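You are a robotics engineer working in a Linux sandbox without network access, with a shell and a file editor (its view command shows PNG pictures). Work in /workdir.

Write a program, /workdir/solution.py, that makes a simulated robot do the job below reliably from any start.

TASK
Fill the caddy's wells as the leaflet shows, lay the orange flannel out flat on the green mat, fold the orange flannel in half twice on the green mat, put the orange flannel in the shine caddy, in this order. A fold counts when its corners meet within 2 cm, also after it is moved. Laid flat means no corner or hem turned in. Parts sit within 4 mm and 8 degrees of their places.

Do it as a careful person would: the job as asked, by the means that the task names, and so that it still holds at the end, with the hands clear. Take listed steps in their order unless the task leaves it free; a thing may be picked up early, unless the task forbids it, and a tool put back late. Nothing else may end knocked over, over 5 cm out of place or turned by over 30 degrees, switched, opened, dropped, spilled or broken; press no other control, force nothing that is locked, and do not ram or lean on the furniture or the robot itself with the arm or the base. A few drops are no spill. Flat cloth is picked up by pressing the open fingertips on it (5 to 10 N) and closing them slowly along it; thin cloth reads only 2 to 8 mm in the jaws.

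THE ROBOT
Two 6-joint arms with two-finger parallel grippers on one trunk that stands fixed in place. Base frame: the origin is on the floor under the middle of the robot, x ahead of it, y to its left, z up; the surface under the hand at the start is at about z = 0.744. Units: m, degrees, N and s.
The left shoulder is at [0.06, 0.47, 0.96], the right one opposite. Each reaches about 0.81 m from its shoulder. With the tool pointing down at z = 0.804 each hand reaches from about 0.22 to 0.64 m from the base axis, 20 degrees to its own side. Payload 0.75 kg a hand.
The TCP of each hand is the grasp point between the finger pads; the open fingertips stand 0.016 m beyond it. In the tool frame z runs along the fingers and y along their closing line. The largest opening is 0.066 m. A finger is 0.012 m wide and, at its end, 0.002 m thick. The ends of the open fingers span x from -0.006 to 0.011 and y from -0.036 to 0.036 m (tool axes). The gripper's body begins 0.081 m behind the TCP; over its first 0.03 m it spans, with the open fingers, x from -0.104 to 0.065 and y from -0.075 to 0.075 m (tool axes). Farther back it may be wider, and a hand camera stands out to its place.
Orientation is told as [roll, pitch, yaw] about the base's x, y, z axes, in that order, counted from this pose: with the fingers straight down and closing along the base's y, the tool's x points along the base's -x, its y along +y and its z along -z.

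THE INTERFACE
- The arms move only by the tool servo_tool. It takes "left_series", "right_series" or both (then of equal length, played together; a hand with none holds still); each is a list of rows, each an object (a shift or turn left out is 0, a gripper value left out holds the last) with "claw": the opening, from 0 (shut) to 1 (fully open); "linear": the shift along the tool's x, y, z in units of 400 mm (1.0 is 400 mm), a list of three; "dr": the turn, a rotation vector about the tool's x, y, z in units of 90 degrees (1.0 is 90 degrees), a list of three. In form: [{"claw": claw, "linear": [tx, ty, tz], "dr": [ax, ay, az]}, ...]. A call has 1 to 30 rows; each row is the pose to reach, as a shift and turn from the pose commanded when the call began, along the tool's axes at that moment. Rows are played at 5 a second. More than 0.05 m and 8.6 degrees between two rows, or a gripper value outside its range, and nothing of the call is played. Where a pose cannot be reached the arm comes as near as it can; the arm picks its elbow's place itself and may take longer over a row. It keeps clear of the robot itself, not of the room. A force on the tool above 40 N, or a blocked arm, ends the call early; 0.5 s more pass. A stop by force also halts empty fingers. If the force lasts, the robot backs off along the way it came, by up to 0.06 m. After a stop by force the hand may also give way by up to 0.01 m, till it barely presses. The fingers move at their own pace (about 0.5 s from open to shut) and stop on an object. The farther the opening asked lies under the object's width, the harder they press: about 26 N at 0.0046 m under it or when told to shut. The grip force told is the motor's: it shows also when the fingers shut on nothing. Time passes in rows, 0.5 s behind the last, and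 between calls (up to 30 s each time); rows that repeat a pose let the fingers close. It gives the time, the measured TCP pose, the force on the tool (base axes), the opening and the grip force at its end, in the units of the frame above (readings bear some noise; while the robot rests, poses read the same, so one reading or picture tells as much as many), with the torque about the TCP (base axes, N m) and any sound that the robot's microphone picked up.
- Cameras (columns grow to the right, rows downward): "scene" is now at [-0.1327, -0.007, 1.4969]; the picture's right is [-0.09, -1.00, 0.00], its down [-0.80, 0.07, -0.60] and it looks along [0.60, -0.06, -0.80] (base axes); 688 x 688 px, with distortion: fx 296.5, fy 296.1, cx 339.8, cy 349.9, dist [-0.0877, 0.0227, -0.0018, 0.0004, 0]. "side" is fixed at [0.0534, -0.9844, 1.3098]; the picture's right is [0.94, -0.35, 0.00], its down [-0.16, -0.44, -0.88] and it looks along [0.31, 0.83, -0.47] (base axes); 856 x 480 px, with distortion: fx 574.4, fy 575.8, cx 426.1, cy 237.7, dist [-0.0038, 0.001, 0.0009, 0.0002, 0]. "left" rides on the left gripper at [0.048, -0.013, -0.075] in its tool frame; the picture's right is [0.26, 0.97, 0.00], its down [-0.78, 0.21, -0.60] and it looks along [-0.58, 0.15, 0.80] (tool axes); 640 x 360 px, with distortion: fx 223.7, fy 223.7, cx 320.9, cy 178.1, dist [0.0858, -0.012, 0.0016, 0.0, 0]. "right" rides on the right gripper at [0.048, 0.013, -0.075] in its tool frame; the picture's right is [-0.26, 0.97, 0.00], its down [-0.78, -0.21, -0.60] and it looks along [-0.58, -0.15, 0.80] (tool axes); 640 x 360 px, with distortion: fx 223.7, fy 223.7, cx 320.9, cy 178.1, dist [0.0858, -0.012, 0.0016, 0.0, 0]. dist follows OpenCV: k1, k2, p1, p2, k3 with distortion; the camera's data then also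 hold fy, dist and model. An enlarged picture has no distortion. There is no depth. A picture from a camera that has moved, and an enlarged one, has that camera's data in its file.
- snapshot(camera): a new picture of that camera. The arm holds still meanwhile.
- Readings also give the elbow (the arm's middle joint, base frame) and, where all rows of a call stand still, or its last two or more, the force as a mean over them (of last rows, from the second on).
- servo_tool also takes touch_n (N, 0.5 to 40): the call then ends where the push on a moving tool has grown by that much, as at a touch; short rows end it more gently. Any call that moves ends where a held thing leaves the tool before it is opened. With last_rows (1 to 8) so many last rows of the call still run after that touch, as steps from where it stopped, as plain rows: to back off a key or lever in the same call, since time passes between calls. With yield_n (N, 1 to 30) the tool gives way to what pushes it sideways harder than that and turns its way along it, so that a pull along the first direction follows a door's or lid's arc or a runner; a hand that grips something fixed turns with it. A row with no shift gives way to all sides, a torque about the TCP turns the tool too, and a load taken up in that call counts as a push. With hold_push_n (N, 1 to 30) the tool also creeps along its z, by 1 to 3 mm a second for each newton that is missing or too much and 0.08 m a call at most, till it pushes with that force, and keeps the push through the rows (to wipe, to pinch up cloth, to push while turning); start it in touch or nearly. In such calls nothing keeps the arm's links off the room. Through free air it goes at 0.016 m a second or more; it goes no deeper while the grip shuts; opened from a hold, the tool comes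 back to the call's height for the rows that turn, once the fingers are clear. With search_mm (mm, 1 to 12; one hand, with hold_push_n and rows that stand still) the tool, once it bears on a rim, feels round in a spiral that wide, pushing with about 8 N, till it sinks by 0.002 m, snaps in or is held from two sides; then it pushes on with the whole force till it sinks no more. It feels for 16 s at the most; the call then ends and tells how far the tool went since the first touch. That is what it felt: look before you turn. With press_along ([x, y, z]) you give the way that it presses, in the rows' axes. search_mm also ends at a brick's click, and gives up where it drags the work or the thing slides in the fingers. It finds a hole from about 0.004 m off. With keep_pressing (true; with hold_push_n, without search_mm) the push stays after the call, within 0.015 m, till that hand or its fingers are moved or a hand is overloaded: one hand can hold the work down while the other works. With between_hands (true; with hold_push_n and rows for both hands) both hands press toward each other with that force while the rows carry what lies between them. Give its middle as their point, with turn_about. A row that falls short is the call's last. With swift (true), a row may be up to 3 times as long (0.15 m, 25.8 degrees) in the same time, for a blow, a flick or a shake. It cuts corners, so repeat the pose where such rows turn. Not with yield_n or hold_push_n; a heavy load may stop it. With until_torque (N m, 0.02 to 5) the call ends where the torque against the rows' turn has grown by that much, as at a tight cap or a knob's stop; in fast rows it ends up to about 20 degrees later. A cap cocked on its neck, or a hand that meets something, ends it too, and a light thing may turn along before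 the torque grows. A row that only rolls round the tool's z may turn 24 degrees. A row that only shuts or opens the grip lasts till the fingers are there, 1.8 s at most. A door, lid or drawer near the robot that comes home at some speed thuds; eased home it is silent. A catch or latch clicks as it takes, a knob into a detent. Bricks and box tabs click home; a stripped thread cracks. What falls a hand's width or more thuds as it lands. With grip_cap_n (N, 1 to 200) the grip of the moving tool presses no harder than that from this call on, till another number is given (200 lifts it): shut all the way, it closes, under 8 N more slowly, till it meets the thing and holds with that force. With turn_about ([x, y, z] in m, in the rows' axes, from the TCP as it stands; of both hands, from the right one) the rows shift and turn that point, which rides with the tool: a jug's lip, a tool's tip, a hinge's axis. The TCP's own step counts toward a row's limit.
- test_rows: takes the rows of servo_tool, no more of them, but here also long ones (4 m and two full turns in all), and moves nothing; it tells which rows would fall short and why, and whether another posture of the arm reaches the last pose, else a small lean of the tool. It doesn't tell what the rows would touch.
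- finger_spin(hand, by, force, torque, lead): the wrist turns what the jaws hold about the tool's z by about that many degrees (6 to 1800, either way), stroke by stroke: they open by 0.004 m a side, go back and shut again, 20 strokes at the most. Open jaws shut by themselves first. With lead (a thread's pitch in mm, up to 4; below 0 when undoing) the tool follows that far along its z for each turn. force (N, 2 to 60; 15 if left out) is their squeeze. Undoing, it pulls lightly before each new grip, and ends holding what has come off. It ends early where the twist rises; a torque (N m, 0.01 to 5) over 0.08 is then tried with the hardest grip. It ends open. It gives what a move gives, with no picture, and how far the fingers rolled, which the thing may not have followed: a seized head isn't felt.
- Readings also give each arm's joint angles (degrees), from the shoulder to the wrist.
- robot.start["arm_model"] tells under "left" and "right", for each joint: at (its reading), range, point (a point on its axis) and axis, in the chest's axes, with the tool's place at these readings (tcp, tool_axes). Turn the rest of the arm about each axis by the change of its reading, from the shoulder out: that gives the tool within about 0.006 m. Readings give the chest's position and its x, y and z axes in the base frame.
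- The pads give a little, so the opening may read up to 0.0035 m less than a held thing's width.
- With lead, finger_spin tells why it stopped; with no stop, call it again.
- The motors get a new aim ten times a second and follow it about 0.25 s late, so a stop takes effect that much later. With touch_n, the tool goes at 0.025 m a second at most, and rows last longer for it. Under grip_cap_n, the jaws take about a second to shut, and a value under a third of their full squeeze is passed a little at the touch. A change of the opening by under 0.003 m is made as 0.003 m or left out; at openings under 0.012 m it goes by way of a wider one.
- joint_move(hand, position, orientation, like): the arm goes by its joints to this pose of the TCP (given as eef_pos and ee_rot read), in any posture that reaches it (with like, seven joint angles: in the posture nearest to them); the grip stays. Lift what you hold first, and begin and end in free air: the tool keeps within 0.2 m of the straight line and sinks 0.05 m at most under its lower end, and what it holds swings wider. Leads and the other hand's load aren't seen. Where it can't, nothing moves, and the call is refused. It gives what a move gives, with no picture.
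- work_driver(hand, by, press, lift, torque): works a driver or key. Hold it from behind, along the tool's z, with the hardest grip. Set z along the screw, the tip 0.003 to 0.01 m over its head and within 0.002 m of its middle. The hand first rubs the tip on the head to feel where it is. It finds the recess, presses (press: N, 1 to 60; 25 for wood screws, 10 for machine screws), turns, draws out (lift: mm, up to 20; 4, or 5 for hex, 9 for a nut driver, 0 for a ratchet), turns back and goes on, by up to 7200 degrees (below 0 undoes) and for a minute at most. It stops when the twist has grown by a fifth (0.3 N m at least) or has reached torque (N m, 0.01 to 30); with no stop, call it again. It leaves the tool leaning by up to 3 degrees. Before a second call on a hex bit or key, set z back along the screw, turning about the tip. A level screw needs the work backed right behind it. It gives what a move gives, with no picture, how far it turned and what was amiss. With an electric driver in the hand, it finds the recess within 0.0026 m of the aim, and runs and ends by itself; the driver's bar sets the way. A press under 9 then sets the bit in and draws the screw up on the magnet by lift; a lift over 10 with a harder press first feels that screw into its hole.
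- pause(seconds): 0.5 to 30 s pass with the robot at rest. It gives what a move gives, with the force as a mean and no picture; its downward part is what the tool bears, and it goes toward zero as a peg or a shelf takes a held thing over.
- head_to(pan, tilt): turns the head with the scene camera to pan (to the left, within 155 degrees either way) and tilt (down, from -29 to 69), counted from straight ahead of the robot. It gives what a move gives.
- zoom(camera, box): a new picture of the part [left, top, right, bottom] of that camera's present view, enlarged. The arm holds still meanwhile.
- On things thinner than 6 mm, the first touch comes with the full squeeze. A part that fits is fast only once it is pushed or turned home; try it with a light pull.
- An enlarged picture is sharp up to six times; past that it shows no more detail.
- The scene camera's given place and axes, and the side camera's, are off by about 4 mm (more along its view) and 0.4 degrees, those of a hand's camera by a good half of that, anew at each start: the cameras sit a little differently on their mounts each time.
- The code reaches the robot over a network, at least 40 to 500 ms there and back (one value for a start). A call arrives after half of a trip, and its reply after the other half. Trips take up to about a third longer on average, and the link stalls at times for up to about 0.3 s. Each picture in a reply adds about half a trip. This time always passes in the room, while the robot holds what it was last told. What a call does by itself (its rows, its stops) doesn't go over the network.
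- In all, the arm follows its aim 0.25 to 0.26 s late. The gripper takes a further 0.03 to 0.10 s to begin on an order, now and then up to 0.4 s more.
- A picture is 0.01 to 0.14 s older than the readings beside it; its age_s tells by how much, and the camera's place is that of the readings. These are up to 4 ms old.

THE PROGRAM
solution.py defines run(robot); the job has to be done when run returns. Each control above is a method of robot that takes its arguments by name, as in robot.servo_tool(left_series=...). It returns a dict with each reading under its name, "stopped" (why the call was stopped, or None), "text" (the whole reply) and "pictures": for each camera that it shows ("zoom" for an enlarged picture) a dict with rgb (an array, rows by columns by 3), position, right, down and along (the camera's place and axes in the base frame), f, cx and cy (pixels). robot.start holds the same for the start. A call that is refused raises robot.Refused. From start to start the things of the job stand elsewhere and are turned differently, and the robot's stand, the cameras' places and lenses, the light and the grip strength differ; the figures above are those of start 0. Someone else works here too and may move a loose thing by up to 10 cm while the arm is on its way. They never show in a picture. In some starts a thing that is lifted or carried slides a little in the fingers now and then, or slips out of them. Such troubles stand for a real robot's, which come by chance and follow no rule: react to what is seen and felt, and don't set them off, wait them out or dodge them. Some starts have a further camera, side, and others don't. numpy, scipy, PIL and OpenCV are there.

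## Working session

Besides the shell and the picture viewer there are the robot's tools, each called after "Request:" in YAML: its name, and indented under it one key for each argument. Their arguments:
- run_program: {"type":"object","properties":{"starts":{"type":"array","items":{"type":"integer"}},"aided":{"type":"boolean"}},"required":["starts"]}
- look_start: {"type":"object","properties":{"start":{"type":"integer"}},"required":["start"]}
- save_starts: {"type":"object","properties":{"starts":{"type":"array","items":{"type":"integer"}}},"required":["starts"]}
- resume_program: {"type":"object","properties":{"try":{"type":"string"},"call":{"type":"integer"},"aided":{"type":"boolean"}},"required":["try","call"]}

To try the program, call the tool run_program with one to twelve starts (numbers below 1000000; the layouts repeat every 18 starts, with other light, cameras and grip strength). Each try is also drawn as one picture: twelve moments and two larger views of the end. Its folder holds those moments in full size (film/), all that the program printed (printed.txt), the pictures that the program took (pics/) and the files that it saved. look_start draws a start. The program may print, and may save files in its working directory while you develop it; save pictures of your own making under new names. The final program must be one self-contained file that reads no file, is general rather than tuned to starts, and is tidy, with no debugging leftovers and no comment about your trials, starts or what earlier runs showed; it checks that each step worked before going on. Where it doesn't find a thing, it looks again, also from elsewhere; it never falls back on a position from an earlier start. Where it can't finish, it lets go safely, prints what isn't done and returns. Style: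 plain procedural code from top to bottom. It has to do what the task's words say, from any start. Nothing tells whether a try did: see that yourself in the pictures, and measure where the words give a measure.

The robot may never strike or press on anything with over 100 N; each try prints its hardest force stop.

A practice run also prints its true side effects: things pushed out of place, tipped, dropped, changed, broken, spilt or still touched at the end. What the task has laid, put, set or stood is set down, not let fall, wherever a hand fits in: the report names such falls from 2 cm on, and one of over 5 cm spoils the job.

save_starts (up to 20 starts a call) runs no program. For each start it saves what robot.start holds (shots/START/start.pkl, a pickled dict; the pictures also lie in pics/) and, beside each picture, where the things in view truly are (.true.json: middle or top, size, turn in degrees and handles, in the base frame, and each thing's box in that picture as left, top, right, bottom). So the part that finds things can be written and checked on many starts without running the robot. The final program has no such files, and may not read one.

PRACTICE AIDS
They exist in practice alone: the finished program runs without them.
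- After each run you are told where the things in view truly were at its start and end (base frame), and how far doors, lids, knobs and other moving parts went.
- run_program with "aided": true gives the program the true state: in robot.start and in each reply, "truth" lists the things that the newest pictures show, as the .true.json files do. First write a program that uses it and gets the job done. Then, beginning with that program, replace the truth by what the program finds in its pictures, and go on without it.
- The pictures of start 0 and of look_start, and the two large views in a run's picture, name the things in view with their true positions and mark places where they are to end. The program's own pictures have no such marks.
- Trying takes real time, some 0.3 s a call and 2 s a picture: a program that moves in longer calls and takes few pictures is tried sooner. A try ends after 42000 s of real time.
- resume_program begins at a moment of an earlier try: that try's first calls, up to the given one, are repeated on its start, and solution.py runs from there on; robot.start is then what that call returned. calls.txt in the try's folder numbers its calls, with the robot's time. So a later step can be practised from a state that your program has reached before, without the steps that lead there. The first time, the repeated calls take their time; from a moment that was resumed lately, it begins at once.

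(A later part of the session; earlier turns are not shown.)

View /workdir/pics/m.png

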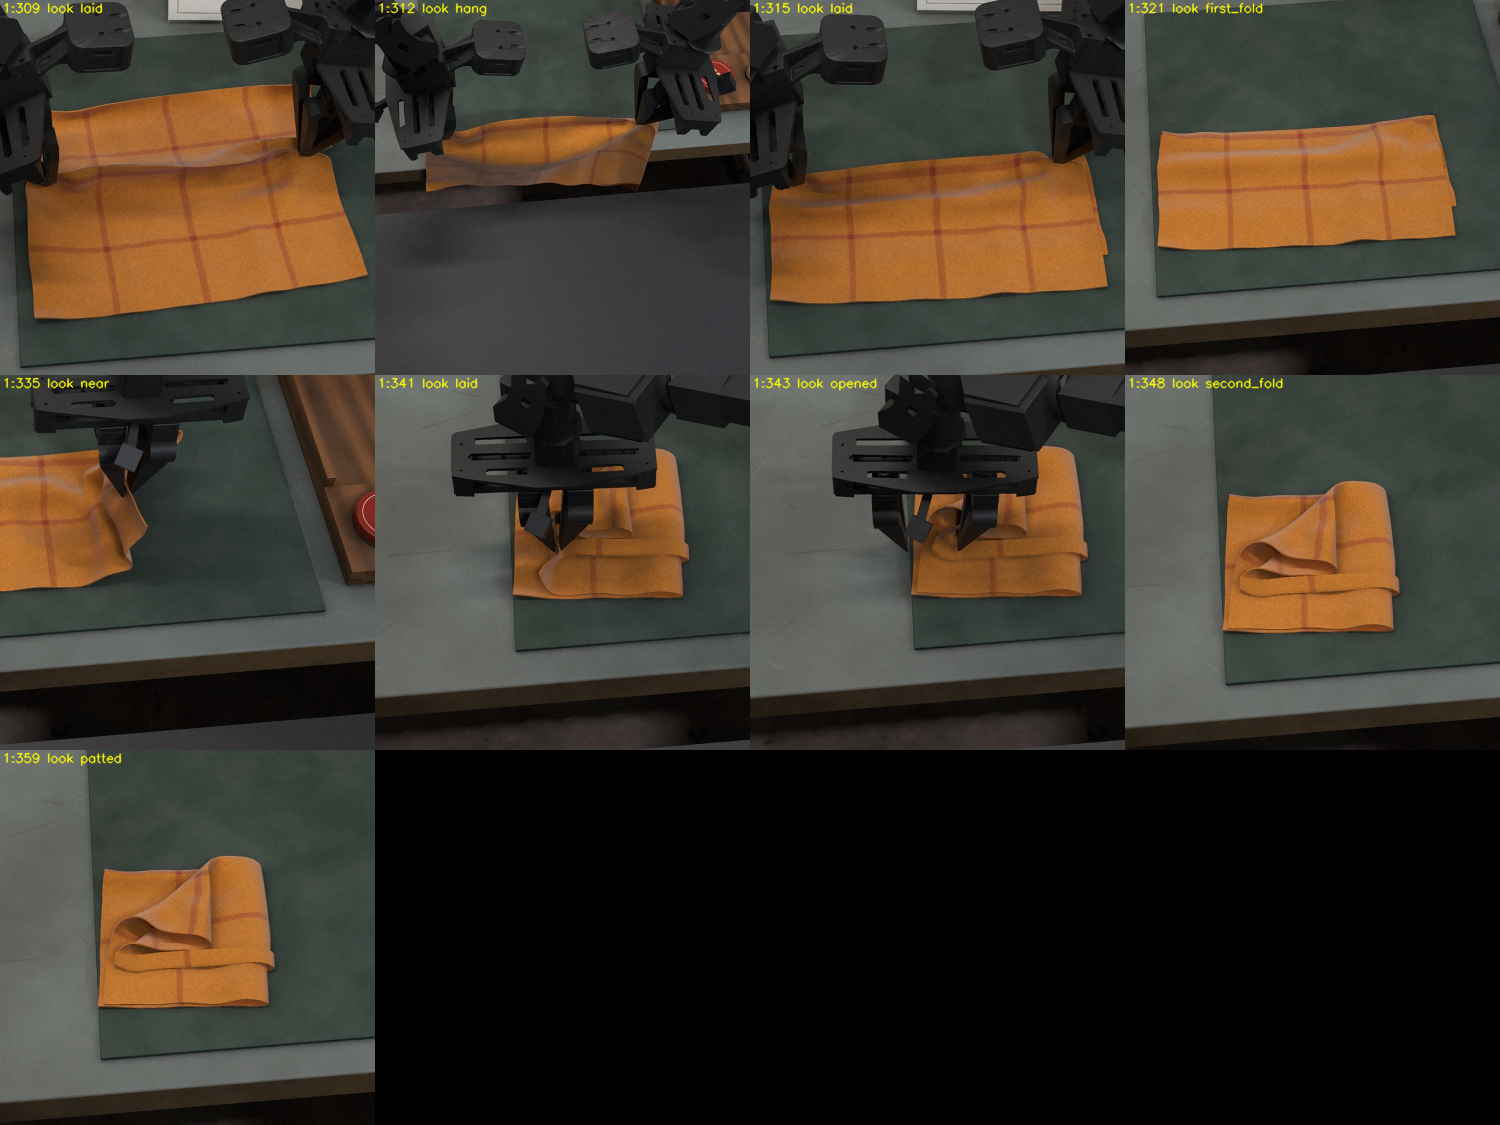

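```bash
cd /workdir && ls dev | head -200 | tr '\n' ' ' && wc -l dev/[1-9][0-9]_*.py && cat dev/60_fold.py
```

```text
10_core.py 20_survey.py 25_hands.py 30_parts.py 35_flannel.py 40_cloth.py 45_hems.py 50_flatten.py 60_fold.py 70_stow.py 80_job.py __pycache__ _cache.py _dbl12.py _flat12.py _flat3.py _laid12.py _quart12.py _slid12.py _state.py _v.py base0.py both.sh build.sh cache.py calls.py cl.sh corners.py crops.py dbg.py dry.py e1.py e10.py e11.py e12.py e13.py e14.py e15.py e16.py e17.py e18.py e19.py e2.py e20.py e21.py e22.py e23.py e24.py e25.py e26.py e27.py e28.py e29.py e3.py e30.py e31.py e32.py e33.py e34.py e35.py e4.py e40.py e41.py e42.py e43.py e44.py e45.py e46.py e47.py e48.py e49.py e5.py e6.py e7.py e8.py e9.py ed.py ex.py fl.sh fl2.sh last.sh lg.sh load.py mont.py obs1.pkl old_cloth.py old_flannel.py old_flatten.py old_flatten2.py old_flatten3.py old_flatten4.py old_flatten5.py old_fold.py old_fold10.py old_fold11.py old_fold12.py old_fold2.py old_fold3.py old_fold4.py old_fold5.py old_fold6.py old_fold7.py old_fold8.py old_fold9.py old_hems.py old_hems2.py old_parts.py old_parts2.py old_parts3.py old_stow.py old_stow_e44.py peeks.py resume.py seq.py sh.sh shape.py show.sh sim.py t1.py t10.py t11.py t12.py t13.py t14.py t15.py t16.py t17.py t18.py t19.py t2.py t20.py t21.py t22.py t23.py t24.py t25.py t26.py t27.py t28.py t29.py t3.py t30.py t31.py t32.py t33.py t34.py t4.py t40.py t41.py t42.py t43.py t44.py t45.py t46.py t5.py t50.py t51.py t52.py t53.py t54.py t55.py t56.py t57.py t58.py t59.py t6.py t60.py t61.py t62.py t63.py t64.py t65.py t66.py t7.py t70.py t71.py t72.py t73.py t8.py t9.py tips.py util.py    459 dev/10_core.py
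   368 dev/20_survey.py
   126 dev/25_hands.py
   498 dev/30_parts.py
   188 dev/35_flannel.py
   150 dev/40_cloth.py
   133 dev/45_hems.py
   140 dev/50_flatten.py
   118 dev/60_fold.py
    35 dev/70_stow.py
    35 dev/80_job.py
  2250 total


# ---------------------------------------------------------------- folding

def folding_hand():
    """The hand that reaches both ends of the doubled flannel best."""
    return "left" if state["mat"][1] > 0.04 else "right"


def fold_place():
    """The frame at the middle of the open edge of the doubled flannel: on the mat, toward the folding hand."""
    room = MAT_HALF - np.array([FLANNEL / 4 + 0.025, FLANNEL / 2 + 0.01, 0.0])
    middle = np.clip(to_frame(state["mat"], [0.38, 0.09 * SIDE[folding_hand()], 0.0]), -room, room)
    return np.r_[from_frame(state["mat"], middle - [FLANNEL / 4, 0, 0])[:2], state["mat"][2]]


def middle_stripe(flannel):
    """The points for both hands near the ends of the stripe that runs across the middle of the flat flannel."""
    left, right = (flannel["box"][near] + 0.28 * (flannel["box"][far] - flannel["box"][near]) for near, far in ((1, 0), (2, 3)))
    along = level(right - left)
    return {hand: point + np.median(stripe_depths(flannel, point - 0.022 * along, point + 0.022 * along)) * np.cross(UP, along)
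            for hand, point in (("left", left + 0.025 * along), ("right", right - 0.025 * along))}


def first_fold(flannel):
    """Both hands lift the flannel by its middle stripe, so that it hangs doubled, and lay it down with the fold far."""
    points, place = middle_stripe(flannel), fold_place()
    middle, across, span = line_of(points["left"], points["right"])
    poses = {hand: pressing(hand, points[hand], across + FACE_TO_FACE[hand], 14) for hand in HANDS}
    log("MIDDLE", points, flannel["box"].mean(0))
    if None in poses.values():
        slide_flannel(flannel, work_place())
        return
    approach(poses)
    if not pinch(poses, {hand: np.zeros(3) for hand in HANDS}, STYLE["jaws"]):
        return
    log("RIDGE", [thickness(hand) for hand in HANDS]); peek(HANDS, "laid")
    stages = brush_stages(np.r_[from_frame(place, [-0.015, 0, 0])[:2], place[2]], STYLE["hang"])[:6] - (0.015, 0.0)
    lifted = np.r_[middle[:2], across - math.pi / 2]
    way = np.r_[from_frame(place, [stages[0, 0], 0.0, 0.0])[:2] - lifted[:2], wrapped(place[2] - lifted[2])]
    path = [hem_hold(lifted + share * way, 0.0, stages[0, 1], span) for share in np.linspace(0, 1, 5)]
    follow({hand: [poses[hand] for poses in path] for hand in HANDS}, step=0.025)
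    carry_hem(place, stages[:2], span, 0.025)
    peek(HANDS, "hang")
    carry_hem(place, stages[2:], span, 0.06)
    carry_hem(place, [(0.115, 0.028), (0.135, 0.02)], span, 0.012)
    peek(HANDS, "laid")
    go(hem_hold(place, 0.15, 0.02, span), step=0.004, jaws=0.03)
    go(goals(HANDS), 0.045 * UP, step=0.02)


def is_doubled(flannel):
    """Whether the flannel lies folded once on the mat. The upper layer's stripe shows where its hem lies."""
    depths = stripe_depths(flannel, *flannel["box"][1:3])
    log("DOUBLED", depths)
    return (flannel["gaps"].max() < 0.018 and np.abs(flannel["sides"][::2] - FLANNEL - 0.005).max() < 0.016
            and np.abs(flannel["sides"][1::2] - FLANNEL / 2 - 0.005).max() < 0.014
            and np.abs(depths - FIRST_STRIPE).max() < 0.018)


def covered(point):
    """The share of the mat round a point that the flannel covers, as the scene camera sees it."""
    view = scene_zoom(corners_of(np.r_[point[:2], 0.0], (0.06, 0.06), CLOTH_Z))
    VIEWS[-1][1]["tag"] = "look near"
    return np.mean(tints_at(view, level_grid(point - 0.012, point + 0.012, CELL, CLOTH_Z))[0] > 0.6)


def second_fold(flannel):
    """One hand pinches both layers of the right hem, near the open corner, and carries it onto the left one.

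    The finger that stood outside the hem then sweeps the gathered flap over."""
    hand, (beside, target, corner, closed) = folding_hand(), flannel["box"]
    start, end = corner + 0.04 * unit(closed - corner), target + 0.04 * unit(beside - target)
    way, facing, half = level(end - start), bearing(closed - corner), HEM_WIDTH / 2
    pose = pressing(hand, start + (HEM - half) * way, facing, 0, 3.0 * way)
    if pose is None:
        raise Trouble("the flannel's hem is out of reach")

    def over(share, height, beyond=0.0, spread=0.0):
        point = at_height((1 - share) * (start + HEM * way) + share * (end - (HEM + 0.005) * way) + beyond * way, MAT_Z + height)
        tilt = np.degrees(attitude(pose[1])[1] @ heading(facing)) * heading(facing)
        return carrying(hand, point + spread * carrying(hand, point + spread * way, facing, tilt)[1][:, 1], facing, tilt)

    approach({hand: pose})
    if not pinch({hand: pose}, {hand: (half + 0.001) * way}, HEM_WIDTH, 10.0, 0.02 * UP + 0.015 * way):
        return
    move(hand, *over(0.25, 0.068), step=0.015)
    share = covered(corner + 0.02 * heading(facing) + 0.03 * way)
    log("THICK %.4f covered %.2f" % (thickness(hand), share)); cloth("lifted")
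    if share > 0.3:  # the lower layer stayed behind
        follow({hand: [over(0.1, 0.035), over(0.0, 0.014, -0.012)]}, step=0.015)
        move(hand, *over(0.0, 0.014, -0.012 - half), step=0.004, jaws=HEM_WIDTH)
    else:
        follow({hand: [over(0.45, 0.095), over(0.6, 0.09), over(0.8, 0.062), over(0.95, 0.032), over(1.0, 0.018)]}, step=0.015)
        settle([hand], 0.001, 2)
        move(hand, *over(1.0, 0.012))
        peek([hand], "laid")
        move(hand, *over(1.0, 0.012, 0.0, half), step=0.004, jaws=HEM_WIDTH)
        peek([hand], "opened")
        follow({hand: [over(1.0, 0.012, beyond, half) for beyond in (0.02, 0.04)]}, step=0.007)
    go(goals([hand]), 0.065 * UP, step=0.02)


def is_quartered(flannel):
    return flannel["gaps"].max() < 0.018 and np.abs(flannel["sides"] - FLANNEL / 2 - 0.005).max() < 0.02


def closed_corner(flannel):
    """The number of the corner where both folds meet. It lies far right, and to the right once it has been drawn."""
    return np.argmax(flannel["box"] @ heading(-1.17))


def press_corners(flannel):
    """Pats down the place where the four corners of the twice folded flannel meet, and looks at it again."""
    corner = flannel["box"][closed_corner(flannel) - 2]
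    pat(corner + 0.018 * level(flannel["box"].mean(0) - corner))
    park(HANDS)
    return seen("look patted")[0]
```

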